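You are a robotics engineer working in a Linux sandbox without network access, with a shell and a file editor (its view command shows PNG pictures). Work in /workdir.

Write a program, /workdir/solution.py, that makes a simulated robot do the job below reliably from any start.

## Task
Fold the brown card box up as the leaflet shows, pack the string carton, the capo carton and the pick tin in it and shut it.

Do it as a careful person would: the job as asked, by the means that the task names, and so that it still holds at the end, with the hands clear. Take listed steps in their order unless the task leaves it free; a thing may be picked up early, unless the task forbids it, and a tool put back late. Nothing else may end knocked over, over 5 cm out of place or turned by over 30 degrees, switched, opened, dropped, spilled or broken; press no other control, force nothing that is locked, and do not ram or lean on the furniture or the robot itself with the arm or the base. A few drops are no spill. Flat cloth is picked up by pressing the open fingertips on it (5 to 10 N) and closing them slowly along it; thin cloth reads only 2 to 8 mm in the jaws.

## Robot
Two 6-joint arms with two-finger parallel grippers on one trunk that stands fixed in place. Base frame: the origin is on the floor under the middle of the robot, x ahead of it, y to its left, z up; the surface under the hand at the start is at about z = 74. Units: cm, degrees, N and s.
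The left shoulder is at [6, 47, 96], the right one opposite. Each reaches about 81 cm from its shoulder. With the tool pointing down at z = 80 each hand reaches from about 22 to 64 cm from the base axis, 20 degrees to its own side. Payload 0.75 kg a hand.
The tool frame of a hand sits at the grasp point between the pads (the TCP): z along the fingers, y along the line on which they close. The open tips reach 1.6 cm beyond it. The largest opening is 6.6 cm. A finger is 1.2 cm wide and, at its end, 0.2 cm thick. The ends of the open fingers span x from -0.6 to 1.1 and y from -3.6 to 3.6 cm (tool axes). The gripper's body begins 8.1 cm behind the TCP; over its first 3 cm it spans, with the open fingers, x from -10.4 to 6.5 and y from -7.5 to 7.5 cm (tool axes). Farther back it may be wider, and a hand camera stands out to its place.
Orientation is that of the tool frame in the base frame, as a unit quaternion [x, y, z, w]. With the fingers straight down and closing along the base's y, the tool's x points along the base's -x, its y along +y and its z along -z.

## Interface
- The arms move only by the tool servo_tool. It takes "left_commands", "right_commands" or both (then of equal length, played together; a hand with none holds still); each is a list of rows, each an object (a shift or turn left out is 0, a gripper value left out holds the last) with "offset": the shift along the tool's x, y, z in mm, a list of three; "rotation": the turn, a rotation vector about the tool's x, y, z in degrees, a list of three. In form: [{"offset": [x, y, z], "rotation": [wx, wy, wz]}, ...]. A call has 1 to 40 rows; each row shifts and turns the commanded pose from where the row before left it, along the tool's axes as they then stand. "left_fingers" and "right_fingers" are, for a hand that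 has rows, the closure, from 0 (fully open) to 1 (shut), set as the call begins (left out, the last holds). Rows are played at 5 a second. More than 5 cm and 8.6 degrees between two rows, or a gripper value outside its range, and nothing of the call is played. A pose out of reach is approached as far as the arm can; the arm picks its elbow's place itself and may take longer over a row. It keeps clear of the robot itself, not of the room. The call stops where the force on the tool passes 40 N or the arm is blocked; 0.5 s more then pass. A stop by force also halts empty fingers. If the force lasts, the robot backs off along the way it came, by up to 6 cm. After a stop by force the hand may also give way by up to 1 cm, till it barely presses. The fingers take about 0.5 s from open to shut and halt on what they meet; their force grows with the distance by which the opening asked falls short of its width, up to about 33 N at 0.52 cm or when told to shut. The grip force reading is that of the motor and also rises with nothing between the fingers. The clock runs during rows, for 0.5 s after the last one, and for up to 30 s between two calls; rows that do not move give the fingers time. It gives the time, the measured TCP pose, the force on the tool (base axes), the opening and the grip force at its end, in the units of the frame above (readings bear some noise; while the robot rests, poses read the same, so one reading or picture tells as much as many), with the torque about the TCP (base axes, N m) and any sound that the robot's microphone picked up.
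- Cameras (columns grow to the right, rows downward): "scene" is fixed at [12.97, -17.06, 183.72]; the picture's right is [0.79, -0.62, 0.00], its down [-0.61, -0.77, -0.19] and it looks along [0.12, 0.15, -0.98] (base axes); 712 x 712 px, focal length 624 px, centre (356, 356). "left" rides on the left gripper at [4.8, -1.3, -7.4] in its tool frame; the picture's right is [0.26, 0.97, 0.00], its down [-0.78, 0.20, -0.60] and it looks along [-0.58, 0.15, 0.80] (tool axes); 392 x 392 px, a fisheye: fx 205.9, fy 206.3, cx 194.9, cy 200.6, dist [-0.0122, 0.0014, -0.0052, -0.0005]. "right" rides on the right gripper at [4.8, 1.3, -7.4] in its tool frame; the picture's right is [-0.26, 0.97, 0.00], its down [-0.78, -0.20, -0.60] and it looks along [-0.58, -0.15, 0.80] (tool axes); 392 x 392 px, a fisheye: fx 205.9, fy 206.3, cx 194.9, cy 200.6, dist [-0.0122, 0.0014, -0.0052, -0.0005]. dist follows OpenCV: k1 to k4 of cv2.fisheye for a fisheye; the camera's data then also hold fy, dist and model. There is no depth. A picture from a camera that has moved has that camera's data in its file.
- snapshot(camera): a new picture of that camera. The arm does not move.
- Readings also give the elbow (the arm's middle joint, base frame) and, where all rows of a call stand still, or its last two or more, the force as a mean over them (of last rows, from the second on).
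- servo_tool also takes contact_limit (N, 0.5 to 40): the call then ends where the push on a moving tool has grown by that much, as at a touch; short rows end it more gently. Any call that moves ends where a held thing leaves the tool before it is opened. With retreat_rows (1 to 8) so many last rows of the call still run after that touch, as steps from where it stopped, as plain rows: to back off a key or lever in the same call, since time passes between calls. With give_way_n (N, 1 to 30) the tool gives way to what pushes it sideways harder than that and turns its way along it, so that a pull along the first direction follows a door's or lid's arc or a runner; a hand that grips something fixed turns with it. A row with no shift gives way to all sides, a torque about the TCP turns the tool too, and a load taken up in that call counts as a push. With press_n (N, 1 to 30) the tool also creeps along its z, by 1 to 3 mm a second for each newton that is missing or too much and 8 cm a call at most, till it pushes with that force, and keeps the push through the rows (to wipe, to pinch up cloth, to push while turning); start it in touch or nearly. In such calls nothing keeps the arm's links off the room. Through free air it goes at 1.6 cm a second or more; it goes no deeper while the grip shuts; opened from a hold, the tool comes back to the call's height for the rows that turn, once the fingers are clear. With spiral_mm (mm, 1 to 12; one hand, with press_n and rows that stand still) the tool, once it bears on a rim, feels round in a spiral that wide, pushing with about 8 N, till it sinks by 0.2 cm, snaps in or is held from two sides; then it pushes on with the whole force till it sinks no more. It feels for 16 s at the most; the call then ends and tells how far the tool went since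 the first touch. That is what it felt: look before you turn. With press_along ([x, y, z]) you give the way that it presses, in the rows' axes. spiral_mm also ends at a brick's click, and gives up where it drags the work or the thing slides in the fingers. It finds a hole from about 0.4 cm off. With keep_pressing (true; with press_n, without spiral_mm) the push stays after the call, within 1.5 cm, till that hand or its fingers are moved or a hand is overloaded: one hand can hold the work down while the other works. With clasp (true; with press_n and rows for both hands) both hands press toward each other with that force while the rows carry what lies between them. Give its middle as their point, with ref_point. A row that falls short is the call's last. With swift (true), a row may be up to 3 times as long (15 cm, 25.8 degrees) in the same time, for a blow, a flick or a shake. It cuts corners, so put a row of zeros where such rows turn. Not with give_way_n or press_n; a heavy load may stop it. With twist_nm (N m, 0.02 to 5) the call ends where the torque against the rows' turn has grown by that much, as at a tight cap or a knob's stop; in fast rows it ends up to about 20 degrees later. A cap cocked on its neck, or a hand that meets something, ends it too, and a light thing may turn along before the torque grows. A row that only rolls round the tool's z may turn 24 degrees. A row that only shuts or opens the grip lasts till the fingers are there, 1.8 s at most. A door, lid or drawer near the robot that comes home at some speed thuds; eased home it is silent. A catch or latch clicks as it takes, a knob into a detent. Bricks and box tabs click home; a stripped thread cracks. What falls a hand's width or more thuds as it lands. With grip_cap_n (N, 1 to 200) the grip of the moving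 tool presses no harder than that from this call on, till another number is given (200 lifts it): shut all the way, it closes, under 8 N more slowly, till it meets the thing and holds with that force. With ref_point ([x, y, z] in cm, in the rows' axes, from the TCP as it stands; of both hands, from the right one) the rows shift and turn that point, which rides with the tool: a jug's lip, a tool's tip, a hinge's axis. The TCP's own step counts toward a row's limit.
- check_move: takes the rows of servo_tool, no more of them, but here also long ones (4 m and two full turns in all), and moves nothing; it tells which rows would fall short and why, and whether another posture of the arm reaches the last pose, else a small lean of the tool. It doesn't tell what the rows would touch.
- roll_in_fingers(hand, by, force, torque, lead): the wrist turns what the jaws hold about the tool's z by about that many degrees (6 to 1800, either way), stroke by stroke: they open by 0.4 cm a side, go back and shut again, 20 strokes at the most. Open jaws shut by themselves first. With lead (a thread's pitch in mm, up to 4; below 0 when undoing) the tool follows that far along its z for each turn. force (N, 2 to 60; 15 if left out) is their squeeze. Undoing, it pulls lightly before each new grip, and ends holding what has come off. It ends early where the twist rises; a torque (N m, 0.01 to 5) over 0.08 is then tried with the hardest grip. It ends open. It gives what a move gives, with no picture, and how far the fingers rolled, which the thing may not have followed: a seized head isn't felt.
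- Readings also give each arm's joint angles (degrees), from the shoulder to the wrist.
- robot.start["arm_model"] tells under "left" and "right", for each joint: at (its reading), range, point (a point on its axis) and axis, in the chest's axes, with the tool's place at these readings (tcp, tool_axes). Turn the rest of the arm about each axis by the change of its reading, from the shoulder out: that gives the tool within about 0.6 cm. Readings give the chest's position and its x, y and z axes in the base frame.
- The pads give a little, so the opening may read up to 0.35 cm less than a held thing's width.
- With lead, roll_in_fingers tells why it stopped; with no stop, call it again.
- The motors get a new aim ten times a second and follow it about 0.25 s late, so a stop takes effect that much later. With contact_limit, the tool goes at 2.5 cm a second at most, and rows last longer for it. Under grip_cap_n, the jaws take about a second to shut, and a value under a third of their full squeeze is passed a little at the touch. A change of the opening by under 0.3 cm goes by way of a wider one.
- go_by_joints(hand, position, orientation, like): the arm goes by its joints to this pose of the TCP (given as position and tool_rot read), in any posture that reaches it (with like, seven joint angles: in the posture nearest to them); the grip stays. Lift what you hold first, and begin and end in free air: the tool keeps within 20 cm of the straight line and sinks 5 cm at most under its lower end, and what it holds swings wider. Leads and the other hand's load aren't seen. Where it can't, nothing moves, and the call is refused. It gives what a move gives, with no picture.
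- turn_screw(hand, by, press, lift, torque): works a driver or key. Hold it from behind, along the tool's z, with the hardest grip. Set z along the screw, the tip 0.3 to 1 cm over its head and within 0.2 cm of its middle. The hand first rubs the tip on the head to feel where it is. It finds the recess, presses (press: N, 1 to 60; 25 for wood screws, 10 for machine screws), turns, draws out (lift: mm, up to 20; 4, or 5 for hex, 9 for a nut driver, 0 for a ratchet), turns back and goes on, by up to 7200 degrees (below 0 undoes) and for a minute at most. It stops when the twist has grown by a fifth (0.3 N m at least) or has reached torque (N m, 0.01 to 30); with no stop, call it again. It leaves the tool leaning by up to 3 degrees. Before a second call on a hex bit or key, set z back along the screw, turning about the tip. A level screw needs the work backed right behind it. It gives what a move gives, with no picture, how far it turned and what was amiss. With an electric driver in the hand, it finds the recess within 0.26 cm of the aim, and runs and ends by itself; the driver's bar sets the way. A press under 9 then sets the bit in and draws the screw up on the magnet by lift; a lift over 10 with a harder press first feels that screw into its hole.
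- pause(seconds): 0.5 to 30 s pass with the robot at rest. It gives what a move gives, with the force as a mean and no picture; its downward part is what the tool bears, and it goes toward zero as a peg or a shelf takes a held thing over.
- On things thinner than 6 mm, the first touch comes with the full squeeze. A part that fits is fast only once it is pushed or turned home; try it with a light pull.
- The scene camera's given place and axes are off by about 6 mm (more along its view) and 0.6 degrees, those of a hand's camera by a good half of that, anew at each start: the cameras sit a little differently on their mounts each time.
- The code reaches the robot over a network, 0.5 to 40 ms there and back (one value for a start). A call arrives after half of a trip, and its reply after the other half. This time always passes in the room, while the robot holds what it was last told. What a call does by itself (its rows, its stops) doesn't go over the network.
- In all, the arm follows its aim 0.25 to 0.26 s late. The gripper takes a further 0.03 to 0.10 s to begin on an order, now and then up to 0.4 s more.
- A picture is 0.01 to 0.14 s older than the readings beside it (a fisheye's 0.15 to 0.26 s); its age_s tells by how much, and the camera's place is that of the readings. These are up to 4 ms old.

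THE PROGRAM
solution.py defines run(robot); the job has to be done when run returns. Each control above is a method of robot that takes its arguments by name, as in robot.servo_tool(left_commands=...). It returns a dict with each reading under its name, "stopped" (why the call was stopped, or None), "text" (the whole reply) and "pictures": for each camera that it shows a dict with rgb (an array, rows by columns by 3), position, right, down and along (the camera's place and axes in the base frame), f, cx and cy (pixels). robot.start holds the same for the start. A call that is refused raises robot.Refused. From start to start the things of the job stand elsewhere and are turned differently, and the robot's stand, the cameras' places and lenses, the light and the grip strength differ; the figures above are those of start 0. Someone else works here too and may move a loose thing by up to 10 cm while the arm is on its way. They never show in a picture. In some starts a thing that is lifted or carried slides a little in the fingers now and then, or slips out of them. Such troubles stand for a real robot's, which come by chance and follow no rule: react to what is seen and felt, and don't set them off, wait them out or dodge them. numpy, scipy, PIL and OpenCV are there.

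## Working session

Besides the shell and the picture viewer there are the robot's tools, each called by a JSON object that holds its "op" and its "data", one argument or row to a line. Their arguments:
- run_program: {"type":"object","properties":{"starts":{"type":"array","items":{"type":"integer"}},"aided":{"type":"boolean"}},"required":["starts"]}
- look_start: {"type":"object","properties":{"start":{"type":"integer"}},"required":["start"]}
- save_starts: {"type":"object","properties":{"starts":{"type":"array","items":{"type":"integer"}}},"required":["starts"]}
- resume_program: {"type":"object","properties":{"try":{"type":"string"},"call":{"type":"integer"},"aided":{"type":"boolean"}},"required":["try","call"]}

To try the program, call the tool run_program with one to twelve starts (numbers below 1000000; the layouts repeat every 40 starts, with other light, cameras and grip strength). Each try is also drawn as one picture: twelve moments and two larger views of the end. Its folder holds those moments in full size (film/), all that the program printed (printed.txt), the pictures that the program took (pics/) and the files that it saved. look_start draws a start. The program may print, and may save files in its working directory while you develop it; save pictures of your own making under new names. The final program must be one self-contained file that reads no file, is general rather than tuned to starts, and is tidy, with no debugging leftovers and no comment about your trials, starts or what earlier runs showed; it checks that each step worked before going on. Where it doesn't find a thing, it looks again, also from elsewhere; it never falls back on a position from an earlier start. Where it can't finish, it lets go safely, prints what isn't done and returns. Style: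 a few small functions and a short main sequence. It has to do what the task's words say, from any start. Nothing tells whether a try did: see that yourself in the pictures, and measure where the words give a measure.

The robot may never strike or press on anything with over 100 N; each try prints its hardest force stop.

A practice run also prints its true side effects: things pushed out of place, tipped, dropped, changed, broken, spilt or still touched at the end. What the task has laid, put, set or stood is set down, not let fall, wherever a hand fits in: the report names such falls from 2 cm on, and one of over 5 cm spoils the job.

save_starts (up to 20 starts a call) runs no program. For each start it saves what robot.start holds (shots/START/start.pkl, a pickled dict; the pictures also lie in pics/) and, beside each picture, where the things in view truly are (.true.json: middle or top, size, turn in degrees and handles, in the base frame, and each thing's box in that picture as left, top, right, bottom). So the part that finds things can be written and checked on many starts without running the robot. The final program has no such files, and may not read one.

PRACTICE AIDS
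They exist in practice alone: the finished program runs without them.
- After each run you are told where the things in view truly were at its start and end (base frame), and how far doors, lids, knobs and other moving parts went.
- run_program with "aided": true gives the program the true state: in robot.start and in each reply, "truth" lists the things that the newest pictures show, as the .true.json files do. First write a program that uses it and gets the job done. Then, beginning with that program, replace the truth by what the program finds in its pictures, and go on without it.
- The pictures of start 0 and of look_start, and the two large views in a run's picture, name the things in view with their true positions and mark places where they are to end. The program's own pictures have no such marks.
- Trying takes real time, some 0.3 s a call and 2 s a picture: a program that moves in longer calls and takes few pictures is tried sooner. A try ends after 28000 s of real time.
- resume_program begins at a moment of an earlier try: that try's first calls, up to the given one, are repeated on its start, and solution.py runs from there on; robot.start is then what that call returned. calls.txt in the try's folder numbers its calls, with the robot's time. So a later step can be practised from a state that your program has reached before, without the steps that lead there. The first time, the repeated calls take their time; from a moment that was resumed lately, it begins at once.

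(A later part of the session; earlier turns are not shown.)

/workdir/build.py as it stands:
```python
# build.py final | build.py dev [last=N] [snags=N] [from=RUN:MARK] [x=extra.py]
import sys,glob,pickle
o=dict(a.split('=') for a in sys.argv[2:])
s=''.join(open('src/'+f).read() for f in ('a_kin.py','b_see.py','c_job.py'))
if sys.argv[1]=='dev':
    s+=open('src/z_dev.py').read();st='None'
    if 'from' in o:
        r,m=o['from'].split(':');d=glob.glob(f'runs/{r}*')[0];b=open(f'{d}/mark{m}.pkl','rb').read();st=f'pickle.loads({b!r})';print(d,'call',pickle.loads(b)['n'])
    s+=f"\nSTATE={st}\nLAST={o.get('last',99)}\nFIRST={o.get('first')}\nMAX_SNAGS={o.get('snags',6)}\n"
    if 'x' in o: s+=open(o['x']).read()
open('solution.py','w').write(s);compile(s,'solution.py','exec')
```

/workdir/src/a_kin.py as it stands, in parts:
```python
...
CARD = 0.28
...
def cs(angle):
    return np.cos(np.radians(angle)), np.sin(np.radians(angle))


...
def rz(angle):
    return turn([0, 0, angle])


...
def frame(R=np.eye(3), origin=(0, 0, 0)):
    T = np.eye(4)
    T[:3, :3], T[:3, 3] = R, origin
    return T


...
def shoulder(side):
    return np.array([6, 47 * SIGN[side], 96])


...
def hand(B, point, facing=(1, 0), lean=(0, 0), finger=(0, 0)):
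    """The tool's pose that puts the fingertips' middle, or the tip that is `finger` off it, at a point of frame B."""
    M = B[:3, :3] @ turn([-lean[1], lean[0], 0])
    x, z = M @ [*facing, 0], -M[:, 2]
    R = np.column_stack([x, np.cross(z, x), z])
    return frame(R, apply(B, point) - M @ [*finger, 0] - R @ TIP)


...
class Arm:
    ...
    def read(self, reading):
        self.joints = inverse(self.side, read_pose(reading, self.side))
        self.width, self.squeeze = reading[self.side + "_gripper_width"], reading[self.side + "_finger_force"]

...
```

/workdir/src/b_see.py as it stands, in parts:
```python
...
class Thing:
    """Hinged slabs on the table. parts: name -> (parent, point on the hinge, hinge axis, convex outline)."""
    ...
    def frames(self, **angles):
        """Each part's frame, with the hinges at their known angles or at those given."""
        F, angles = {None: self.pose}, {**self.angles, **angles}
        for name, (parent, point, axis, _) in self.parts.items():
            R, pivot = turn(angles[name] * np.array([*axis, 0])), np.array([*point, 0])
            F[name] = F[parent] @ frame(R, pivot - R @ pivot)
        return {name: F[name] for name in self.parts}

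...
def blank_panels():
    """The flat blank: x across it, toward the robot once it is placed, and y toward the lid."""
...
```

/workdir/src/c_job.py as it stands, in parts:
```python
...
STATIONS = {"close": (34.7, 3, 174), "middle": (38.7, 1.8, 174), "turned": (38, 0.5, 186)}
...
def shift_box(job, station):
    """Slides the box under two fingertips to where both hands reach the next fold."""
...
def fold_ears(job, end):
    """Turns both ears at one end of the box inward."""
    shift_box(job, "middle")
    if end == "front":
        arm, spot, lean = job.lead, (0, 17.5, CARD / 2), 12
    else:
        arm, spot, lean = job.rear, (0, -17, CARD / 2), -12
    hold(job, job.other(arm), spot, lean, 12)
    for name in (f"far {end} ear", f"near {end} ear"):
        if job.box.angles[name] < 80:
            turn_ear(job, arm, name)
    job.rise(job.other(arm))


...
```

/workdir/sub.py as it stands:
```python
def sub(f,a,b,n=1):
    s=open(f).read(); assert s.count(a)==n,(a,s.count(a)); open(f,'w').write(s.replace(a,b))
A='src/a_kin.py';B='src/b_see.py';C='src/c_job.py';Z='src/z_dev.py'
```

{"op": "run_program", "data": {
  "starts": [182,188,189,165,172,174],
  "aided": true
}}

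```text
start 182: the program ran to its end; ended at 697 s after 348 calls; force stops 0; side effects: none; picture: runs/097_start182/film.png
truly, at the start (base frame, cm): brown card box middle [36.0, -4.5, 74.1], turned 143.0 degrees; string carton middle [40.4, -41.7, 74.8], turned -69.0 degrees; brown card box inside top [35.9, -4.6, 74.3], turned 143.0 degrees; capo carton middle [54.6, -21.8, 74.8], turned 167.0 degrees; pick tin middle [36.2, 32.9, 74.8], turned -113.0 degrees; brown card box left back ear middle [39.1, -20.9, 74.1], turned to 0.0 degrees (shut 90.0, open 0.0); brown card box left side middle [45.8, -11.9, 74.1], turned to 0.0 degrees (shut 90.0, open 0.0); brown card box left lid wing middle [31.5, -29.2, 74.1], turned to 0.0 degrees (shut 90.0, open 0.0); brown card box right front ear middle [33.0, 11.9, 74.1], turned to -0.0 degrees (shut 90.0, open 0.0); brown card box front wall middle [42.8, 4.6, 74.1], turned to -0.0 degrees (shut 90.0, open 0.0); brown card box wall top middle [44.6, 7.0, 74.1], turned to -0.0 degrees (shut 90.0, open 0.0); brown card box back wall middle [29.2, -13.5, 74.1], turned to -0.0 degrees (shut 90.0, open 0.0); brown card box right side middle [26.2, 2.9, 74.1], turned to 0.0 degrees (shut 90.0, open 0.0); brown card box inner wall middle [46.4, 9.3, 74.1], turned to -0.0 degrees (shut 90.0, open 0.0); brown card box lid middle [22.7, -22.1, 74.1], turned to -0.0 degrees (shut 90.0, open 0.0); brown card box left front ear middle [52.6, -2.9, 74.1], turned to -0.0 degrees (shut 90.0, open 0.0)
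truly, at the end (base frame, cm): brown card box middle [39.3, 1.9, 74.2], turned 174.0 degrees; string carton middle [40.4, -41.7, 74.8], turned -69.0 degrees; brown card box inside top [39.3, 1.7, 74.3], turned 174.0 degrees; capo carton middle [55.2, -42.0, 74.8], turned -90.0 degrees; pick tin middle [36.2, 32.9, 74.8], turned -113.0 degrees; brown card box lid flap middle [36.0, -30.4, 74.2], turned to 0.4 degrees (shut 90.0, open 0.0); brown card box wall top middle [40.1, 10.2, 79.5], turned to 80.3 degrees (shut 90.0, open 0.0); brown card box lid middle [37.1, -20.1, 74.1], turned to 0.1 degrees (shut 90.0, open 0.0); brown card box right lid wing middle [25.8, -19.3, 74.2], turned to 0.3 degrees (shut 90.0, open 0.0); brown card box right front ear middle [33.4, 10.9, 76.9], turned to 89.6 degrees (shut 90.0, open 0.0); brown card box front wall middle [40.2, 10.6, 76.8], turned to 89.5 degrees (shut 90.0, open 0.0); brown card box inner wall middle [40.1, 9.8, 77.0], turned to 98.8 degrees (shut 90.0, open 0.0); brown card box left lid wing middle [48.2, -21.6, 74.2], turned to 0.3 degrees (shut 90.0, open 0.0); brown card box right back ear middle [31.7, -5.8, 76.9], turned to 88.6 degrees (shut 90.0, open 0.0); brown card box back wall middle [38.2, -9.4, 74.2], turned to -0.1 degrees (shut 90.0, open 0.0); brown card box right side middle [29.6, 2.9, 76.8], turned to 88.8 degrees (shut 90.0, open 0.0)
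truly, parts that move: brown card box left back ear turns from 90 (shut) to 0 (open) degrees: 0 at the start, -28 to 155.4 on the way, 90.8 at the end; brown card box left side turns from 90 (shut) to 0 (open) degrees: 0 at the start, 0 to 147 on the way, 88.8 at the end; brown card box left lid wing turns from 90 (shut) to 0 (open) degrees: 0 at the start, 0 to 0.4 on the way, 0.3 at the end; brown card box right front ear turns from 90 (shut) to 0 (open) degrees: -0 at the start, -60.7 to 151.3 on the way, 89.6 at the end; brown card box front wall turns from 90 (shut) to 0 (open) degrees: -0 at the start, -2.6 to 90.8 on the way, 89.5 at the end; brown card box wall top turns from 90 (shut) to 0 (open) degrees: -0 at the start, -0.3 to 81.7 on the way, 80.3 at the end; brown card box back wall turns from 90 (shut) to 0 (open) degrees: -0 at the start, -2.3 to 0.6 on the way, -0.1 at the end; brown card box right side turns from 90 (shut) to 0 (open) degrees: 0 at the start, 0 to 155.6 on the way, 88.8 at the end

start 188: the program ran to its end; ended at 699 s after 357 calls; force stops 0; side effects: none; picture: runs/097_start188/film.png
truly, at the start (base frame, cm): brown card box middle [37.8, 8.9, 74.1], turned 143.0 degrees; string carton middle [46.0, -31.4, 74.8], turned -127.0 degrees; brown card box inside top [37.7, 8.8, 74.3], turned 143.0 degrees; capo carton middle [50.9, -19.6, 74.8], turned -134.0 degrees; pick tin middle [39.6, 38.3, 74.8], turned 106.0 degrees; brown card box left lid wing middle [33.4, -15.8, 74.1], turned to 0.0 degrees (shut 90.0, open 0.0); brown card box left back ear middle [40.9, -7.5, 74.1], turned to 0.0 degrees (shut 90.0, open 0.0); brown card box lid middle [24.6, -8.8, 74.1], turned to 0.0 degrees (shut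 90.0, open 0.0); brown card box right side middle [27.9, 16.3, 74.1], turned to 0.0 degrees (shut 90.0, open 0.0); brown card box back wall middle [31.0, -0.2, 74.1], turned to -0.0 degrees (shut 90.0, open 0.0); brown card box right front ear middle [34.7, 25.3, 74.1], turned to -0.0 degrees (shut 90.0, open 0.0); brown card box front wall middle [44.6, 18.0, 74.1], turned to -0.0 degrees (shut 90.0, open 0.0); brown card box lid flap middle [18.4, -17.1, 74.1], turned to 0.0 degrees (shut 90.0, open 0.0); brown card box right back ear middle [21.2, 7.2, 74.1], turned to 0.0 degrees (shut 90.0, open 0.0); brown card box wall top middle [46.3, 20.4, 74.1], turned to -0.0 degrees (shut 90.0, open 0.0); brown card box inner wall middle [48.1, 22.7, 74.1], turned to -0.0 degrees (shut 90.0, open 0.0)
truly, at the end (base frame, cm): brown card box middle [39.2, 2.1, 74.2], turned 174.0 degrees; string carton middle [43.5, -40.9, 74.8], turned 0.0 degrees; brown card box inside top [39.2, 2.0, 74.3], turned 174.0 degrees; capo carton middle [53.6, -40.9, 74.8], turned 90.0 degrees; pick tin middle [39.6, 38.3, 74.8], turned 106.0 degrees; brown card box lid flap middle [36.1, -30.2, 74.2], turned to 0.4 degrees (shut 90.0, open 0.0); brown card box lid middle [37.1, -19.9, 74.1], turned to 0.1 degrees (shut 90.0, open 0.0); brown card box wall top middle [40.0, 10.5, 79.5], turned to 80.3 degrees (shut 90.0, open 0.0); brown card box right lid wing middle [25.9, -19.1, 74.2], turned to 0.1 degrees (shut 90.0, open 0.0); brown card box right front ear middle [33.3, 11.1, 76.9], turned to 89.6 degrees (shut 90.0, open 0.0); brown card box front wall middle [40.1, 10.8, 76.8], turned to 89.5 degrees (shut 90.0, open 0.0); brown card box inner wall middle [40.0, 10.1, 77.0],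 turned to 98.9 degrees (shut 90.0, open 0.0); brown card box right back ear middle [31.7, -5.5, 76.9], turned to 89.1 degrees (shut 90.0, open 0.0); brown card box left lid wing middle [48.3, -21.3, 74.2], turned to 0.4 degrees (shut 90.0, open 0.0); brown card box back wall middle [38.1, -9.1, 74.2], turned to -0.1 degrees (shut 90.0, open 0.0); brown card box right side middle [29.6, 3.1, 76.8], turned to 88.8 degrees (shut 90.0, open 0.0)
truly, parts that move: brown card box left lid wing turns from 90 (shut) to 0 (open) degrees: 0 at the start, 0 to 0.5 on the way, 0.4 at the end; brown card box left back ear turns from 90 (shut) to 0 (open) degrees: 0 at the start, -29.3 to 155 on the way, 90.3 at the end; brown card box lid turns from 90 (shut) to 0 (open) degrees: 0 at the start, -0.2 to 0.2 on the way, 0.1 at the end; brown card box right side turns from 90 (shut) to 0 (open) degrees: 0 at the start, 0 to 156.4 on the way, 88.8 at the end; brown card box back wall turns from 90 (shut) to 0 (open) degrees: -0 at the start, -2.4 to 0.3 on the way, -0.1 at the end; brown card box right front ear turns from 90 (shut) to 0 (open) degrees: -0 at the start, -63.5 to 152 on the way, 89.6 at the end; brown card box front wall turns from 90 (shut) to 0 (open) degrees: -0 at the start, -0.7 to 90.8 on the way, 89.5 at the end; brown card box lid flap turns from 90 (shut) to 0 (open) degrees: 0 at the start, 0 to 0.6 on the way, 0.4 at the end

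start 189: the program ran to its end; ended at 684 s after 348 calls; force stops 1, the hardest at 40 N; side effects: none; picture: runs/097_start189/film.png
truly, at the start (base frame, cm): brown card box middle [38.1, 21.8, 74.1], turned 163.0 degrees; string carton middle [54.3, -20.3, 74.8], turned -81.0 degrees; brown card box inside top [38.1, 21.6, 74.3], turned 163.0 degrees; capo carton middle [52.0, -8.4, 74.8], turned 165.0 degrees; pick tin middle [53.6, 45.4, 74.8], turned -24.0 degrees; brown card box wall top middle [42.3, 35.5, 74.1], turned to -0.0 degrees (shut 90.0, open 0.0); brown card box front wall middle [41.4, 32.6, 74.1], turned to -0.0 degrees (shut 90.0, open 0.0); brown card box inner wall middle [43.1, 38.3, 74.1], turned to -0.0 degrees (shut 90.0, open 0.0); brown card box left front ear middle [53.2, 29.0, 74.1], turned to -0.0 degrees (shut 90.0, open 0.0); brown card box lid middle [31.7, 0.6, 74.1], turned to 0.0 degrees (shut 90.0, open 0.0); brown card box right front ear middle [29.6, 36.1, 74.1], turned to -0.0 degrees (shut 90.0, open 0.0); brown card box left lid wing middle [42.4, -3.0, 74.1], turned to 0.0 degrees (shut 90.0, open 0.0); brown card box lid flap middle [28.7, -9.3, 74.1], turned to 0.0 degrees (shut 90.0, open 0.0); brown card box left side middle [49.9, 18.2, 74.1], turned to 0.0 degrees (shut 90.0, open 0.0); brown card box back wall middle [34.9, 11.0, 74.1], turned to -0.0 degrees (shut 90.0, open 0.0); brown card box right side middle [26.3, 25.4, 74.1], turned to 0.0 degrees (shut 90.0, open 0.0)
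truly, at the end (base frame, cm): brown card box middle [38.3, 1.4, 74.2], turned 175.0 degrees; string carton middle [55.0, -40.6, 74.8], turned -90.0 degrees; brown card box inside top [38.3, 1.3, 74.3], turned 175.0 degrees; capo carton middle [44.7, -41.0, 74.8], turned -90.0 degrees; pick tin middle [53.6, 45.4, 74.8], turned -24.0 degrees; brown card box lid flap middle [35.3, -30.9, 74.2], turned to 0.2 degrees (shut 90.0, open 0.0); brown card box lid middle [36.3, -20.6, 74.1], turned to 0.1 degrees (shut 90.0, open 0.0); brown card box right lid wing middle [25.0, -19.9, 74.2], turned to 0.2 degrees (shut 90.0, open 0.0); brown card box wall top middle [39.1, 9.8, 79.5], turned to 80.4 degrees (shut 90.0, open 0.0); brown card box right front ear middle [32.3, 10.4, 76.9], turned to 89.6 degrees (shut 90.0, open 0.0); brown card box front wall middle [39.1, 10.1, 76.8], turned to 89.5 degrees (shut 90.0, open 0.0); brown card box inner wall middle [39.1, 9.4, 77.0], turned to 98.7 degrees (shut 90.0, open 0.0); brown card box right back ear middle [30.8, -6.2, 76.9], turned to 89.5 degrees (shut 90.0, open 0.0); brown card box left lid wing middle [47.4, -22.0, 74.2], turned to 0.2 degrees (shut 90.0, open 0.0); brown card box back wall middle [37.3, -9.8, 74.2], turned to -0.1 degrees (shut 90.0, open 0.0); brown card box left back ear middle [44.3, -7.5, 76.9], turned to 90.3 degrees (shut 90.0, open 0.0)
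truly, parts that move: brown card box wall top turns from 90 (shut) to 0 (open) degrees: -0 at the start, -0.7 to 81.9 on the way, 80.4 at the end; brown card box front wall turns from 90 (shut) to 0 (open) degrees: -0 at the start, -0.2 to 90.6 on the way, 89.5 at the end; brown card box inner wall turns from 90 (shut) to 0 (open) degrees: -0 at the start, -0.1 to 125.6 on the way, 98.7 at the end; brown card box left front ear turns from 90 (shut) to 0 (open) degrees: -0 at the start, -28.1 to 151.5 on the way, 89.6 at the end; brown card box lid turns from 90 (shut) to 0 (open) degrees: 0 at the start, -0.2 to 0.3 on the way, 0.1 at the end; brown card box right front ear turns from 90 (shut) to 0 (open) degrees: -0 at the start, -52.7 to 152.2 on the way, 89.6 at the end; brown card box left lid wing turns from 90 (shut) to 0 (open) degrees: 0 at the start, 0 to 0.3 on the way, 0.2 at the end; brown card box lid flap turns from 90 (shut) to 0 (open) degrees: 0 at the start, 0 to 0.3 on the way, 0.2 at the end

start 165: the program ran to its end; ended at 657 s after 330 calls; force stops 0; side effects: none; picture: runs/097_start165/film.png
truly, at the start (base frame, cm): brown card box middle [33.6, 4.2, 74.1], turned 158.0 degrees; string carton middle [34.1, -38.1, 74.8], turned -65.0 degrees; brown card box inside top [33.5, 4.1, 74.3], turned 158.0 degrees; capo carton middle [47.9, -42.6, 74.8], turned -146.0 degrees; pick tin middle [24.9, 46.1, 74.8], turned 103.0 degrees; brown card box front wall middle [37.8, 14.7, 74.1], turned to -0.0 degrees (shut 90.0, open 0.0); brown card box left lid wing middle [35.6, -20.8, 74.1], turned to 0.0 degrees (shut 90.0, open 0.0); brown card box wall top middle [38.9, 17.5, 74.1], turned to -0.0 degrees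 (shut 90.0, open 0.0); brown card box left back ear middle [40.8, -10.8, 74.1], turned to 0.0 degrees (shut 90.0, open 0.0); brown card box right front ear middle [26.4, 19.3, 74.1], turned to -0.0 degrees (shut 90.0, open 0.0); brown card box inner wall middle [40.0, 20.2, 74.1], turned to -0.0 degrees (shut 90.0, open 0.0); brown card box right side middle [22.2, 8.8, 74.1], turned to 0.0 degrees (shut 90.0, open 0.0); brown card box lid middle [25.3, -16.3, 74.1], turned to -0.0 degrees (shut 90.0, open 0.0); brown card box back wall middle [29.3, -6.3, 74.1], turned to -0.0 degrees (shut 90.0, open 0.0); brown card box left front ear middle [49.2, 10.0, 74.1], turned to -0.0 degrees (shut 90.0, open 0.0); brown card box left side middle [45.0, -0.4, 74.1], turned to 0.0 degrees (shut 90.0, open 0.0)
truly, at the end (base frame, cm): brown card box middle [38.5, 2.0, 74.2], turned 175.0 degrees; string carton middle [35.0, -41.1, 74.8], turned 0.0 degrees; brown card box inside top [38.5, 1.9, 74.3], turned 175.0 degrees; capo carton middle [47.9, -42.6, 74.8], turned -146.0 degrees; pick tin middle [24.9, 46.1, 74.8], turned 103.0 degrees; brown card box lid flap middle [35.6, -30.3, 74.2], turned to 0.3 degrees (shut 90.0, open 0.0); brown card box wall top middle [39.3, 10.4, 79.5], turned to 80.3 degrees (shut 90.0, open 0.0); brown card box lid middle [36.5, -20.0, 74.1], turned to 0.1 degrees (shut 90.0, open 0.0); brown card box right lid wing middle [25.2, -19.3, 74.2], turned to 0.2 degrees (shut 90.0, open 0.0); brown card box right front ear middle [32.5, 11.0, 76.9], turned to 89.6 degrees (shut 90.0, open 0.0); brown card box front wall middle [39.3, 10.7, 76.8], turned to 89.5 degrees (shut 90.0, open 0.0); brown card box inner wall middle [39.2, 10.0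, 77.0], turned to 98.8 degrees (shut 90.0, open 0.0); brown card box left lid wing middle [47.7, -21.4, 74.2], turned to 0.2 degrees (shut 90.0, open 0.0); brown card box right back ear middle [31.0, -5.7, 76.9], turned to 89.0 degrees (shut 90.0, open 0.0); brown card box back wall middle [37.5, -9.2, 74.2], turned to -0.1 degrees (shut 90.0, open 0.0); brown card box right side middle [28.8, 2.9, 76.8], turned to 88.8 degrees (shut 90.0, open 0.0)
truly, parts that move: brown card box front wall turns from 90 (shut) to 0 (open) degrees: -0 at the start, -2.2 to 90.6 on the way, 89.5 at the end; brown card box left lid wing turns from 90 (shut) to 0 (open) degrees: 0 at the start, 0 to 0.3 on the way, 0.2 at the end; brown card box wall top turns from 90 (shut) to 0 (open) degrees: -0 at the start, -0.8 to 81.8 on the way, 80.3 at the end; brown card box left back ear turns from 90 (shut) to 0 (open) degrees: 0 at the start, -28.1 to 155.9 on the way, 90.5 at the end; brown card box right front ear turns from 90 (shut) to 0 (open) degrees: -0 at the start, -56.2 to 151.7 on the way, 89.6 at the end; brown card box inner wall turns from 90 (shut) to 0 (open) degrees: -0 at the start, -0 to 126 on the way, 98.8 at the end; brown card box right side turns from 90 (shut) to 0 (open) degrees: 0 at the start, 0 to 153.9 on the way, 88.8 at the end; brown card box lid turns from 90 (shut) to 0 (open) degrees: -0 at the start, -0.2 to 0.2 on the way, 0.1 at the end

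start 172: the program ran to its end; ended at 659 s after 335 calls; force stops 0; side effects: none; picture: runs/097_start172/film.png
truly, at the start (base frame, cm): brown card box middle [31.1, 0.7, 74.1], turned -145.0 degrees; string carton middle [29.4, -37.2, 74.8], turned -26.0 degrees; brown card box inside top [31.2, 0.6, 74.3], turned -145.0 degrees; capo carton middle [44.6, -49.7, 74.8], turned 178.0 degrees; pick tin middle [32.0, 29.3, 74.8], turned -16.0 degrees; brown card box left side middle [41.3, 7.7, 74.1], turned to 0.0 degrees (shut 90.0, open 0.0); brown card box back wall middle [37.6, -8.6, 74.1], turned to -0.0 degrees (shut 90.0, open 0.0); brown card box front wall middle [24.7, 10.0, 74.1], turned to -0.0 degrees (shut 90.0, open 0.0); brown card box left back ear middle [47.6, -1.6, 74.1], turned to 0.0 degrees (shut 90.0, open 0.0); brown card box left front ear middle [34.9, 16.9, 74.1], turned to -0.0 degrees (shut 90.0, open 0.0); brown card box lid flap middle [49.6, -26.0, 74.1], turned to 0.0 degrees (shut 90.0, open 0.0); brown card box wall top middle [23.0, 12.5, 74.1], turned to -0.0 degrees (shut 90.0, open 0.0); brown card box right lid wing middle [34.6, -24.2, 74.1], turned to 0.0 degrees (shut 90.0, open 0.0); brown card box right side middle [21.0, -6.3, 74.1], turned to 0.0 degrees (shut 90.0, open 0.0); brown card box inner wall middle [21.3, 14.9, 74.1], turned to -0.0 degrees (shut 90.0, open 0.0); brown card box right back ear middle [27.4, -15.6, 74.1], turned to 0.0 degrees (shut 90.0, open 0.0)
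truly, at the end (base frame, cm): brown card box middle [38.7, 2.0, 74.2], turned 176.0 degrees; string carton middle [33.1, -41.1, 74.8], turned 1.0 degrees; brown card box inside top [38.7, 1.9, 74.3], turned 176.0 degrees; capo carton middle [44.6, -49.7, 74.8], turned 178.0 degrees; pick tin middle [32.0, 29.3, 74.8], turned -16.0 degrees; brown card box lid flap middle [36.3, -30.3, 74.2], turned to 0.2 degrees (shut 90.0, open 0.0); brown card box right lid wing middle [25.8, -19.5, 74.2], turned to 0.2 degrees (shut 90.0, open 0.0); brown card box lid middle [37.1, -20.0, 74.1], turned to 0.1 degrees (shut 90.0, open 0.0); brown card box wall top middle [39.3, 10.4, 79.5], turned to 80.2 degrees (shut 90.0, open 0.0); brown card box right front ear middle [32.6, 10.9, 76.9], turned to 89.6 degrees (shut 90.0, open 0.0); brown card box front wall middle [39.4, 10.7, 76.8], turned to 89.5 degrees (shut 90.0, open 0.0); brown card box inner wall middle [39.3, 10.0, 77.0], turned to 98.9 degrees (shut 90.0, open 0.0); brown card box right back ear middle [31.3, -5.8, 76.9], turned to 89.9 degrees (shut 90.0, open 0.0); brown card box left lid wing middle [48.3, -21.2, 74.2], turned to 0.3 degrees (shut 90.0, open 0.0); brown card box back wall middle [37.9, -9.3, 74.2], turned to -0.2 degrees (shut 90.0, open 0.0); brown card box right side middle [29.0, 2.8, 76.8], turned to 88.8 degrees (shut 90.0, open 0.0)
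truly, parts that move: brown card box left side turns from 90 (shut) to 0 (open) degrees: 0 at the start, 0 to 147.3 on the way, 88.8 at the end; brown card box back wall turns from 90 (shut) to 0 (open) degrees: -0 at the start, -2 to 0.1 on the way, -0.2 at the end; brown card box front wall turns from 90 (shut) to 0 (open) degrees: -0 at the start, -0.4 to 90.9 on the way, 89.5 at the end; brown card box left back ear turns from 90 (shut) to 0 (open) degrees: 0 at the start, -29 to 155.6 on the way, 90.6 at the end; brown card box left front ear turns from 90 (shut) to 0 (open) degrees: -0 at the start, -29.1 to 152.7 on the way, 89.6 at the end; brown card box lid flap turns from 90 (shut) to 0 (open) degrees: 0 at the start, 0 to 0.3 on the way, 0.2 at the end; brown card box wall top turns from 90 (shut) to 0 (open) degrees: -0 at the start, -0.5 to 81.9 on the way, 80.2 at the end; brown card box right lid wing turns from 90 (shut) to 0 (open) degrees: 0 at the start, 0 to 0.3 on the way, 0.2 at the end

start 174: the program ran to its end; ended at 811 s after 410 calls; force stops 0; side effects: none; picture: runs/097_start174/film.png
truly, at the start (base frame, cm): brown card box middle [35.9, -5.9, 74.1], turned -12.0 degrees; string carton middle [45.7, -42.0, 74.8], turned -5.0 degrees; brown card box inside top [35.9, -5.7, 74.3], turned -12.0 degrees; capo carton middle [44.6, -32.0, 74.8], turned 171.0 degrees; pick tin middle [24.2, 37.5, 74.8], turned 167.0 degrees; brown card box back wall middle [38.3, 5.2, 74.1], turned to -0.0 degrees (shut 90.0, open 0.0); brown card box left back ear middle [26.2, 7.7, 74.1], turned to 0.0 degrees (shut 90.0, open 0.0); brown card box lid middle [40.5, 15.8, 74.1], turned to 0.0 degrees (shut 90.0, open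 0.0); brown card box left lid wing middle [29.5, 18.5, 74.1], turned to 0.0 degrees (shut 90.0, open 0.0); brown card box left side middle [23.9, -3.3, 74.1], turned to 0.0 degrees (shut 90.0, open 0.0); brown card box right back ear middle [50.3, 2.6, 74.1], turned to 0.0 degrees (shut 90.0, open 0.0); brown card box right lid wing middle [51.6, 13.8, 74.1], turned to 0.0 degrees (shut 90.0, open 0.0); brown card box right side middle [48.0, -8.4, 74.1], turned to 0.0 degrees (shut 90.0, open 0.0); brown card box lid flap middle [42.6, 25.9, 74.1], turned to 0.0 degrees (shut 90.0, open 0.0); brown card box inner wall middle [32.3, -22.7, 74.1], turned to -0.0 degrees (shut 90.0, open 0.0); brown card box right front ear middle [45.6, -19.4, 74.1], turned to -0.0 degrees (shut 90.0, open 0.0)
truly, at the end (base frame, cm): brown card box middle [39.2, -3.2, 74.2], turned 7.0 degrees; string carton middle [43.0, -44.3, 74.8], turned 0.0 degrees; brown card box inside top [39.1, -3.0, 74.3], turned 7.0 degrees; capo carton middle [54.7, -44.1, 74.8], turned -90.0 degrees; pick tin middle [24.2, 37.5, 74.8], turned 167.0 degrees; brown card box lid flap middle [35.4, 29.1, 74.2], turned to 0.1 degrees (shut 90.0, open 0.0); brown card box wall top middle [40.1, -11.5, 79.5], turned to 79.7 degrees (shut 90.0, open 0.0); brown card box left front ear middle [33.4, -12.3, 76.9], turned to 89.6 degrees (shut 90.0, open 0.0); brown card box lid middle [36.6, 18.8, 74.1], turned to 0.1 degrees (shut 90.0, open 0.0); brown card box left lid wing middle [25.4, 17.8, 74.2], turned to 0.3 degrees (shut 90.0, open 0.0); brown card box front wall middle [40.2, -11.8, 76.8], turned to 89.6 degrees (shut 90.0, open 0.0); brown card box inner wall middle [40.1, -11.1, 77.0], turned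 to 99.4 degrees (shut 90.0, open 0.0); brown card box right lid wing middle [47.7, 20.5, 74.2], turned to 0.2 degrees (shut 90.0, open 0.0); brown card box left back ear middle [31.5, 4.3, 76.9], turned to 89.9 degrees (shut 90.0, open 0.0); brown card box left side middle [29.5, -4.3, 76.8], turned to 88.8 degrees (shut 90.0, open 0.0); brown card box back wall middle [37.8, 8.1, 74.2], turned to -0.1 degrees (shut 90.0, open 0.0)
truly, parts that move: brown card box back wall turns from 90 (shut) to 0 (open) degrees: -0 at the start, -2.3 to 0.3 on the way, -0.1 at the end; brown card box left back ear turns from 90 (shut) to 0 (open) degrees: 0 at the start, -27.9 to 154.4 on the way, 89.9 at the end; brown card box lid turns from 90 (shut) to 0 (open) degrees: 0 at the start, -0.4 to 2.2 on the way, 0.1 at the end; brown card box left lid wing turns from 90 (shut) to 0 (open) degrees: 0 at the start, 0 to 0.4 on the way, 0.3 at the end; brown card box left side turns from 90 (shut) to 0 (open) degrees: 0 at the start, 0 to 146.9 on the way, 88.8 at the end; brown card box right back ear turns from 90 (shut) to 0 (open) degrees: 0 at the start, -32.5 to 155.7 on the way, 90.8 at the end; brown card box right lid wing turns from 90 (shut) to 0 (open) degrees: 0 at the start, 0 to 0.3 on the way, 0.2 at the end; brown card box right side turns from 90 (shut) to 0 (open) degrees: 0 at the start, 0 to 148.1 on the way, 88.8 at the end
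```

```bash
cd /workdir && cp old2/solution_093.py solution.py; for d in runs/097_*; do echo "== $d"; grep "SNAG\|  !" $d/brief.txt | grep -v "heard" | cut -c1-230; sed -n '/^--- 4/,/^--- 6/p' $d/log.txt | grep "turn_ear:125[24] " | cut -c1-150; done
```

```text
== runs/097_start165
207 turn_ear:1252 L[-7.92 -4.58 3.36] e[-0.04 -0.06 0.02] F[8 -8 1] w0.19/24  ffe=152 fs=86
208 turn_ear:1254 L[-5.89 -8.31 3.78] e[-0.06 0.  0.01] F[-11  9 -3] w0.19/25  ffe=91 fs=82
221 turn_ear:1252 L[7.64 -4.79 3.57] e[-0.24 -0.27 0.23] F[5 -9 6] w0.22/25  nfe=152 box(38.5,1.3,175,0)
222 turn_ear:1254 L[5.86 -8.36 3.94] e[0.02 -0.05 0.18] F[-3 5 -1] w0.19/25  nfe=90 ns=84
243 turn_ear:1252 R[-8.03 4.19 3.39] e[0.09 -0.19 0.08] F[2 2 4] w0.22/18  fbe=156 fs=87
244 turn_ear:1254 R[-5.69 8.19 3.85] e[0.15 -0.12 0.09] F[-10 -12 -2] w0.22/18  fbe=91 fs=82
257 turn_ear:1252 R[7.96 4.08 3.41] e[-0.16 -0.28 0.1] F[2 2 0] w0.21/25  front=-2 inner=1 ns=85 nbe=155
258 turn_ear:1254 R[5.52 8.35 3.91] e[-0.31 0.05 0.14] F[-3 -11 -4] w0.21/25  ns=82 nbe=89
== runs/097_start172
215 turn_ear:1252 L[-8.13 -4.76 3.71] e[-0.26 -0.25 0.37] F[5 -5 5] w0.22/18  fs=85 ffe=153
216 turn_ear:1254 L[-6.11 -8.35 4.07] e[-0.27 -0.05 0.31] F[-13  9 -2] w0.22/19  fs=82 ffe=91 box(38.4,1.9,175,0)
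226 turn_ear:1252 L[7.73 -4.64 3.37] e[-0.15 -0.12 0.02] F[4 -8 4] w0.20/20  ns=86 nfe=151
227 turn_ear:1254 L[5.78 -8.38 3.77] e[-0.06 -0.06 0.] F[-3 5 -4] w0.20/21  ns=82 nfe=90
246 turn_ear:1252 R[-8.27 4.43 3.44] e[-0.14 0.04 0.14] F[7 12 2] w0.21/20  fs=85 fbe=156
247 turn_ear:1254 R[-6.02 8.21 3.84] e[-0.17 -0.09 0.08] F[-12 -13 -4] w0.19/20  fs=82 fbe=91
259 turn_ear:1252 R[7.99 4.18 3.34] e[-0.13 -0.19 0.03] F[3 4 2] w0.18/20  ffe=90 ns=86 nbe=156
260 turn_ear:1254 R[5.56 8.33 3.8] e[-0.28 0.02 0.04] F[-4 -10 -5] w0.18/20  ns=82 nbe=90
== runs/097_start174
  SNAG 79 Snag("the capo carton isn't in the hand") ['make_room:1070', 'set_aside:1057', '__enter__:141']
  SNAG 182 Snag("the far side can't be lifted") ['fold_up:1204', 'prise:1165']
291 turn_ear:1252 R[-7.97 -4.6  3.43] e[-0.09 -0.08 0.09] F[8 -7 2] w0.19/23  fs=86 ffe=152
292 turn_ear:1254 R[-5.89 -8.36 3.83] e[-0.05 -0.06 0.07] F[-13 10 -2] w0.19/23  fs=82 ffe=91
302 turn_ear:1252 R[7.86 -4.29 3.39] e[-0.  0.21 0.05] F[2 -3 0] w0.21/22  back=-2 lid=2 ns=83 nfe=152 box(39.2,-2.3,7,0)
303 turn_ear:1254 R[5.67 -8.36 3.76] e[-0.15 -0.06 -0.01] F[-6 8 -5] w0.18/23  lid=1 ns=80 nfe=90
324 turn_ear:1252 L[-8.24 4.27 3.36] e[-0.11 -0.11 0.05] F[3 5 2] w0.20/23  back=0 lid=0 fbe=156 fs=87 box(39.2,-2.2,7,0)
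325 turn_ear:1254 L[-6.03 8.23 3.8] e[-0.19 -0.08 0.04] F[-9 -12 -1] w0.20/23  fbe=91 fs=83
336 turn_ear:1252 L[8.01 4.47 3.26] e[-0.13 0.08 -0.05] F[4 8 4] w0.21/18  nbe=154 ns=86
337 turn_ear:1254 L[5.92 8.19 3.7] e[0.08 -0.13 -0.07] F[-2 -8 -3] w0.21/18  nbe=91 ns=82
== runs/097_start182
  SNAG 291 Snag("the front wall isn't in the jaws") ['close_front:1396', 'roll_over_ears:1339', 'expect:33']
  ! 319 stopped in row 2 (left hand): the held thing left the tool; the commanded pose is now the measured one
194 turn_ear:1252 L[-7.89 -4.46 3.29] e[-0.01 0.05 -0.05] F[3 -3 2] w0.21/20  fs=87 ffe=152
195 turn_ear:1254 L[-5.77 -8.34 3.75] e[0.06 -0.04 -0.02] F[-13  9 -2] w0.17/20  fs=82 ffe=91
206 turn_ear:1252 L[7.79 -4.82 3.29] e[-0.09 -0.3 -0.05] F[4 -7 3] w0.21/21  nfe=151 ns=88
207 turn_ear:1254 L[5.86 -8.45 3.68] e[0.02 -0.13 -0.09] F[-4 5 -3] w0.21/21  nfe=90 ns=83
226 turn_ear:1252 R[-8.05 4.18 3.33] e[0.07 -0.2  0.02] F[5 8 1] w0.21/20  fbe=155 fs=86
227 turn_ear:1254 R[-5.71 8.18 3.8] e[0.12 -0.13 0.03] F[-9 -12 -2] w0.21/20  fbe=91 fs=81
240 turn_ear:1252 R[7.99 4.13 3.66] e[-0.13 -0.23 0.35] F[1 2 0] w0.21/21  front=-3 ns=85 inner=1 nbe=155 box(39.1,0.9,174,1)
241 turn_ear:1254 R[5.59 8.38 4.1] e[-0.24 0.09 0.34] F[-4 -8 -3] w0.21/21  ns=82 nbe=89
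== runs/097_start188
  SNAG 55 Snag("the fingers don't get down beside the string carton") ['make_room:1070', 'set_aside:1057', '__enter__:141']
235 turn_ear:1252 L[-8.12 -4.83 3.39] e[-0.24 -0.3  0.05] F[10 -10  2] w0.18/20  fs=86 ffe=153
236 turn_ear:1254 L[-6.1 -8.41 3.81] e[-0.25 -0.11 0.05] F[-16 11 -4] w0.18/21  fs=82 ffe=90 box(39.3,1.7,175,0)
247 turn_ear:1252 L[7.84 -4.82 3.3] e[-0.05 -0.29 -0.04] F[4 -8 3] w0.20/21  ns=88 nfe=152
248 turn_ear:1254 L[6.  -8.44 3.67] e[0.16 -0.12 -0.1] F[-4 5 -4] w0.20/20  ns=83 nfe=90
268 turn_ear:1252 R[-7.98 4.16 3.38] e[0.14 -0.22 0.07] F[7 9 2] w0.19/18  fbe=155 fs=87 box(39.1,1.5,174,0)
269 turn_ear:1254 R[-5.62 8.22 3.87] e[0.21 -0.09 0.1] F[-8 -11 -2] w0.19/19  fbe=91 fs=82
280 turn_ear:1252 R[7.97 4.33 3.27] e[-0.15 -0.05 -0.04] F[2 5 2] w0.17/20  ns=86 nbe=155
281 turn_ear:1254 R[5.67 8.34 3.71] e[-0.17 0.04 -0.06] F[-4 -11 -5] w0.17/20  ns=82 nbe=89
== runs/097_start189
  ! 96 stopped in row 10 (left hand): the force on the tool passed its limit at 40 N (the readings are from after the stop); the commanded pose is now the measured one
  SNAG 96 Snag('stopped in row 10 (left hand): the force on the tool passed its limit at 40 N (the readings are from after the stop); the commanded pose is now  ['fold_up:1200', 'shift_box:847', 'slide_box:832']
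  ! 318 stopped in row 2 (left hand): the held thing left the tool; the commanded pose is now the measured one
  ! 319 stopped in row 5 (left hand): the held thing left the tool; the commanded pose is now the measured one
225 turn_ear:1252 L[-7.91 -4.46 3.4] e[-0.03 0.05 0.06] F[10 -9 1] w0.18/20  ffe=152 fs=85
226 turn_ear:1254 L[-5.79 -8.33 3.79] e[0.05 -0.03 0.02] F[-12  8 -3] w0.23/20  ffe=90 fs=81
236 turn_ear:1252 L[7.84 -4.58 3.33] e[-0.04 -0.06 -0.01] F[5 -7 2] w0.19/21  nfe=152 ns=86
237 turn_ear:1254 L[5.81 -8.39 3.8] e[-0.03 -0.08 0.03] F[-4 6 -4] w0.19/21  nfe=90 ns=82
257 turn_ear:1252 R[-8.27 4.46 3.5] e[-0.15 0.08 0.19] F[8 11 3] w0.19/20  fs=86 fbe=156
258 turn_ear:1254 R[-6.07 8.17 3.94] e[-0.23 -0.13 0.17] F[-11 -12 -3] w0.19/20  fs=82 fbe=91
271 turn_ear:1252 R[8.08 4.4 3.34] e[-0.05 0.  0.02] F[2 6 3] w0.20/20  ns=86 nbe=155
272 turn_ear:1254 R[5.89 8.26 3.89] e[0.05 -0.05 0.12] F[-2 -10 -4] w0.20/20  ns=82 nbe=90
```

```bash
cd /workdir && cat > t_ear3.py <<'E'
import pickle,sys,glob,re
exec(''.join(open('src/'+f).read() for f in ('a_kin.py','b_see.py','c_job.py')))
np.set_printoptions(precision=1,suppress=True,linewidth=200)
def eg(box,name,angle,lean):
    side, point, _, outline = box.parts[name]
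    (s, e), turned = np.sign(outline[0]), max(0, angle)
    ear = box.frames(**{name: turned, side: 89 - 7 * cs(turned)[1]})[name]
    return hand(ear @ frame(np.array([[0, 0, s], [e, 0, 0], [0, 1, 0]]), (*point, 0)), (4.3, 0, 3.2), (-s, 0), (lean, 0))
box=Thing(blank_panels(),CARD,brown)
for st in ((38.7,1.8,174),(39.4,1.1,174),(39.4,2.5,174),(37.7,1.8,174),(37.2,1.8,174)):
  box.pose=frame(rz(st[2]),(*st[:2],74.14));print(st)
  for side,n,end in (('left','far front ear',152),('right','far back ear',156)):
    for lean in (-8,-6,-4,-2,0):
        ws=[np.linalg.norm(T[:3,3]-20*T[:3,2]-shoulder(side)) for T in (eg(box,n,a,lean) for a in np.linspace(0,end,11))]
        print('  ',n,lean,np.array(ws[4:]),'max %.2f'%max(ws))
E
python3 t_ear3.py; for d in runs/097_*; do sed -n '/^--- 4/,/^--- 6/p' $d/log.txt | grep -c "reach"; done; sed -n '/^--- 2/,/^--- 3/p' runs/097_start189/log.txt | head -24 | cut -c1-250
```

```text
(38.7, 1.8, 174)
   far front ear -8 [59.2 59.5 59.7 59.7 59.7 59.4 59.1] max 59.74
   far front ear -6 [58.5 58.8 59.1 59.3 59.4 59.4 59.2] max 59.37
   far front ear -4 [57.8 58.2 58.5 58.8 59.1 59.3 59.4] max 59.36
   far front ear -2 [57.1 57.5 57.9 58.4 58.8 59.2 59.5] max 59.48
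   far front ear 0 [56.3 56.8 57.4 58.  58.6 59.1 59.6] max 59.61
   far back ear -8 [58.6 58.9 59.1 59.2 59.1 59.  58.7] max 59.16
   far back ear -6 [57.9 58.3 58.6 58.9 59.1 59.1 59.1] max 59.11
   far back ear -4 [57.2 57.7 58.2 58.6 59.  59.3 59.4] max 59.40
   far back ear -2 [56.6 57.1 57.8 58.4 58.9 59.4 59.7] max 59.75
   far back ear 0 [55.9 56.6 57.3 58.1 58.9 59.6 60.1] max 60.10
(39.4, 1.1, 174)
   far front ear -8 [60.2 60.5 60.7 60.7 60.6 60.4 60.1] max 60.72
   far front ear -6 [59.5 59.8 60.1 60.3 60.4 60.3 60.2] max 60.36
   far front ear -4 [58.8 59.2 59.5 59.8 60.1 60.3 60.3] max 60.34
   far front ear -2 [58.  58.5 58.9 59.4 59.8 60.2 60.5] max 60.47
   far front ear 0 [57.3 57.8 58.3 58.9 59.6 60.1 60.6] max 60.60
   far back ear -8 [58.7 59.  59.1 59.2 59.2 59.  58.8] max 59.22
   far back ear -6 [58.  58.4 58.7 58.9 59.1 59.2 59.1] max 59.15
   far back ear -4 [57.3 57.8 58.2 58.7 59.  59.3 59.4] max 59.42
   far back ear -2 [56.6 57.2 57.8 58.4 59.  59.4 59.8] max 59.75
   far back ear 0 [55.9 56.6 57.4 58.1 58.9 59.6 60.1] max 60.09
(39.4, 2.5, 174)
   far front ear -8 [59.3 59.6 59.8 59.8 59.7 59.5 59.2] max 59.83
   far front ear -6 [58.6 58.9 59.2 59.4 59.5 59.4 59.3] max 59.45
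   far front ear -4 [57.9 58.3 58.6 58.9 59.2 59.3 59.4] max 59.41
   far front ear -2 [57.2 57.6 58.  58.5 58.9 59.2 59.5] max 59.52
   far front ear 0 [56.4 56.9 57.4 58.  58.6 59.2 59.6] max 59.64
   far back ear -8 [59.6 59.9 60.1 60.1 60.1 60.  59.7] max 60.15
   far back ear -6 [58.9 59.3 59.6 59.9 60.  60.1 60.1] max 60.10
   far back ear -4 [58.2 58.7 59.2 59.6 60.  60.2 60.4] max 60.39
   far back ear -2 [57.5 58.1 58.8 59.4 59.9 60.4 60.7] max 60.74
   far back ear 0 [56.9 57.5 58.3 59.1 59.9 60.6 61.1] max 61.09
(37.7, 1.8, 174)
   far front ear -8 [58.5 58.8 58.9 59.  58.9 58.7 58.4] max 58.98
   far front ear -6 [57.8 58.1 58.4 58.5 58.6 58.6 58.5] max 58.62
   far front ear -4 [57.  57.4 57.8 58.1 58.4 58.5 58.6] max 58.62
   far front ear -2 [56.3 56.7 57.2 57.7 58.1 58.5 58.8] max 58.75
   far front ear 0 [55.6 56.  56.6 57.2 57.8 58.4 58.9] max 58.89
   far back ear -8 [57.9 58.1 58.3 58.4 58.4 58.2 58. ] max 58.42
   far back ear -6 [57.2 57.6 57.9 58.2 58.3 58.4 58.3] max 58.39
   far back ear -4 [56.5 57.  57.5 57.9 58.3 58.5 58.7] max 58.69
   far back ear -2 [55.8 56.4 57.  57.7 58.2 58.7 59. ] max 59.05
   far back ear 0 [55.1 55.8 56.6 57.4 58.2 58.9 59.4] max 59.40
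(37.2, 1.8, 174)
   far front ear -8 [58.1 58.4 58.6 58.6 58.5 58.3 58. ] max 58.60
   far front ear -6 [57.4 57.7 58.  58.2 58.3 58.2 58.1] max 58.25
   far front ear -4 [56.7 57.  57.4 57.7 58.  58.2 58.3] max 58.26
   far front ear -2 [55.9 56.4 56.8 57.3 57.7 58.1 58.4] max 58.40
   far front ear 0 [55.2 55.7 56.2 56.9 57.5 58.1 58.5] max 58.54
   far back ear -8 [57.5 57.8 58.  58.1 58.  57.9 57.6] max 58.05
   far back ear -6 [56.8 57.2 57.5 57.8 58.  58.  58. ] max 58.04
   far back ear -4 [56.1 56.6 57.1 57.6 57.9 58.2 58.3] max 58.34
   far back ear -2 [55.5 56.1 56.7 57.3 57.9 58.4 58.7] max 58.70
   far back ear 0 [54.8 55.5 56.3 57.1 57.9 58.5 59.1] max 59.06
0
0
0
0
0
0
--- 2 fold_up far side
88 withdraw:654 R[-5.47 46.66 23.91][-6.84 51.29 23.88] e[0.04 -0.15 0.04] F[0 1 -4] w4.83/0  
90 LOOK shift_box:843 n=457 moved[ 0.   -0.02  0.01] err[ 0.31 -0.01  0.06] cpu0.4 
91 slide_box:827 L[2.77 -4.52 1.13] e[-0.22 -0.02 -0.01] F[-1 0 4] w0.02/26 R[-3.07 25.64 1.32] e[-0.07 -0.35 0.18] F[-1 -2 2] w0.00/0  
93 LOOK slide_box:828 n=299 moved[ 0.05  0.03 -0.05] err[0.36 0.02 0.01] cpu0.5 
94 press:331 L[2.96 -4.53 0.15] e[-0.08 -0.07 0.01] F[-1 0 13] w0.02/26 R[-2.98 25.98 0.13] e[0.01 -0.05 -0.01] F[1 5 6] w0.00/0  
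95 press:334 L[2.95 -4.54 0.15] e[-0.01 -0.01 0.] F[0 0 15] w0.02/26 R[-2.99 25.97 0.12] e[-0.01 -0.01 -0.01] F[-2 -4 11] w0.00/0  
  ! 96 stopped in row 10 (left hand): the force on the tool passed its limit at 40 N (the readings are from after the stop); the commanded pose is now the measured one
96 drag:820 L[2.44 -1.29 0.15] e[0. 0. 0.] F[0 0 0] w0.02/0 R[-4.52 29.5  0.28] e[0. 0. 0.] F[2 9 2] w0.00/0   box(37.9,18.8,165,0)
  SNAG 96 Snag('stopped in row 10 (left hand): the force on the tool passed its limit at 40 N (the readings are from after the stop); the commanded pose is now  ['fold_up:1200', 'shift_box:847', 'slide_box:832']
97 release:297 L[2.45 -1.31 0.15] e[0.01 -0.02 -0.] F[-1 1 0] w0.02/0  
98 release:298 L[2.45 -1.31 0.15] e[0.01 -0.02 -0.] F[-1 1 1] w0.03/0  
99 back_off:1536 L[2.68 -1.37 4.05] e[0.22 -0.07 -0.1] F[1 1 -6] w0.02/0  
100 back_off:1536 L[2.93 -1.44 7.98] e[0.25 -0.07 -0.08] F[2 -1 -5] w0.02/0  
101 back_off:1536 L[3.05 -1.47 11.9] e[0.11 -0.05 -0.08] F[1 1 -4] w0.02/0  
102 release:297 R[-4.49 29.4  0.33] e[0.01 0.03 -0.] F[2 8 2] w0.00/0  
103 release:298 R[-4.49 29.38 0.34] e[0.01 0.  0.01] F[1 7 1] w0.00/0  
104 back_off:1536 R[-4.5 29.33 3.85] e[-0.03 -0.08 -0.5] F[0 0 -4] w0.00/0  
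105 back_off:1536 R[-4.5 29.24 7.45] e[-0.01 -0.1 -0.4] F[0 1 -3] w0.00/0  
106 back_off:1536 R[-4.53 29.08 11.18] e[-0.03 -0.15 -0.28] F[0 2 -4] w0.00/0  
107 back_off:1539 L[9.64 -2.65 23.83] e[0.03 -0.18 -0.03] F[0 -2 -4] w0.02/0  
109 back_off:1539 R[-6.2 48.67 23.63] e[-0.03 -0.5 -0.23] F[-3 -6 2] w0.00/0  
112 LOOK shift_box:843 n=431 moved[-0.27 -3.05  1.39] err[ 0.29 -0.03 -0.6 ] cpu0.4 
113 slide_box:827 L[2.82 -4.63 1.28] e[-0.18 -0.12 0.15] F[-2 1 2] w0.02/0 R[0.17 25.99 1.16] e[0.18 -0.01 0.02] F[0 -1 3] w0.00/0  
```

```bash
cd /workdir && cp old2/src_093/c_job.py src/c_job.py && diff -r src old2/src_093 && grep -n "STATIONS" src/*.py && sed -n 412,447p src/c_job.py && grep -n -A6 "^FOLDS" src/c_job.py
```

```text
src/c_job.py:5:STATIONS = {"close": (34.7, 3, 174), "middle": (38.7, 1.8, 174), "turned": (38, 0.5, 186)}
src/c_job.py:17:        x, y, yaw = STATIONS[name]


def clearance(job, points):
    """How far these points stay from what the blank and the hand at its front will sweep."""
    start, first, middle = job.box.pose, job.station("close"), job.station("middle")
    poses = [slid(start, u * slide(start, first)) for u in np.linspace(0, 1, 6)] + [middle, job.station("turned")]
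    areas = [apply(T, job.box.rim) for T in poses] + [apply(middle, grid([-9, -1], [-37, -20], 0).reshape(-1, 3))]
    hulls = [cv2.convexHull(np.float32(area[:, :2])) for area in areas]
    return min(-cv2.pointPolygonTest(hull, tuple(point[:2]), True) for hull in hulls for point in points)


def free_place(job, arm, item):
    def cost(T):
        crowd = sum(max(0, 10 - np.linalg.norm(T[:3, 3] - other.place)) for other in job.goods if other is not item)
        tight = max(0, 2.5 - clearance(job, apply(T, item.rim[::4])))
        return gap(T, item.pose)[0] + 20 * (crowd + tight + strain(arm, T[:3, 3]))
    return min((frame(rz(0 if x < FAR else 90), (x, y * SIGN[arm.side], TABLE + item.half))
                for x in range(33, 56, 2) for y in (33, 37, 41, 44) if x < FAR or y > 40), key=cost)


def set_aside(job, arm, item, height):
    with carrying(job, arm, item):
        item.pose = free_place(job, arm, item)
        put(job, arm, item, grasp(arm, item), height)
    item.handled = False


def make_room(job):
    """Sets aside whatever lies where the box will be folded."""
    look(job, job.lead)
    arms = [find(job, item) for item in job.goods]
    for arm, item in zip(arms, job.goods):
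        if clearance(job, apply(item.pose, item.rim[::4])) < 1.5:
            job.withdraw()
            set_aside(job, arm, item, 3.5)

563:FOLDS = {  # station, the holding fingertips' spot and lean, the pushing hand's tilt, least and wanted angle
564-    "far side": ("close", (2, 5.5), 25, 25, 82, 88),
565-    "near side": ("middle", (-2, 5.5), 25, 25, 82, 88),
566-    "far wing": ("middle", (2.5, 16), -38, 25, 88, 93),
567-    "near wing": ("turned", (2.5, 16), -38, 25, 88, 93),
568-    "flap": ("turned", (2.5, 16), -38, 0, 55, 66)}
569-KEEPS = 0.585
```

```bash
cd /workdir && python3 - <<'E'
from sub import *
sub(C, '''"middle": (38.7, 1.8, 174), "turned"''', '''"middle": (38.7, 1.8, 174), "aside": (38.1, 3.8, 174), "turned"''')
sub(C, ''' + [middle, job.station("turned")]''', ''' + [job.station(name) for name in STATIONS]''')
sub(C, '''    shift_box(job, "middle")
    if end == "front":
        arm, spot, lean = job.lead, (0, 17.5, CARD / 2), 12
    else:
        arm, spot, lean = job.rear, (0, -17, CARD / 2), -12
''', '''    if end == "front":
        station, arm, spot, lean = "aside", job.lead, (0, 17.5, CARD / 2), 12
    else:
        station, arm, spot, lean = "middle", job.rear, (0, -17, CARD / 2), -12
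    shift_box(job, station)
''')
E
diff src/c_job.py old2/src_093/c_job.py; python3 build.py dev last=6 snags=6
```

```text
5c5
< STATIONS = {"close": (34.7, 3, 174), "middle": (38.7, 1.8, 174), "aside": (38.1, 3.8, 174), "turned": (38, 0.5, 186)}
---
> STATIONS = {"close": (34.7, 3, 174), "middle": (38.7, 1.8, 174), "turned": (38, 0.5, 186)}
417c417
<     poses = [slid(start, u * slide(start, first)) for u in np.linspace(0, 1, 6)] + [job.station(name) for name in STATIONS]
---
>     poses = [slid(start, u * slide(start, first)) for u in np.linspace(0, 1, 6)] + [middle, job.station("turned")]
636a637
>     shift_box(job, "middle")
638c639
<         station, arm, spot, lean = "aside", job.lead, (0, 17.5, CARD / 2), 12
---
>         arm, spot, lean = job.lead, (0, 17.5, CARD / 2), 12
640,641c641
<         station, arm, spot, lean = "middle", job.rear, (0, -17, CARD / 2), -12
<     shift_box(job, station)
---
>         arm, spot, lean = job.rear, (0, -17, CARD / 2), -12
```

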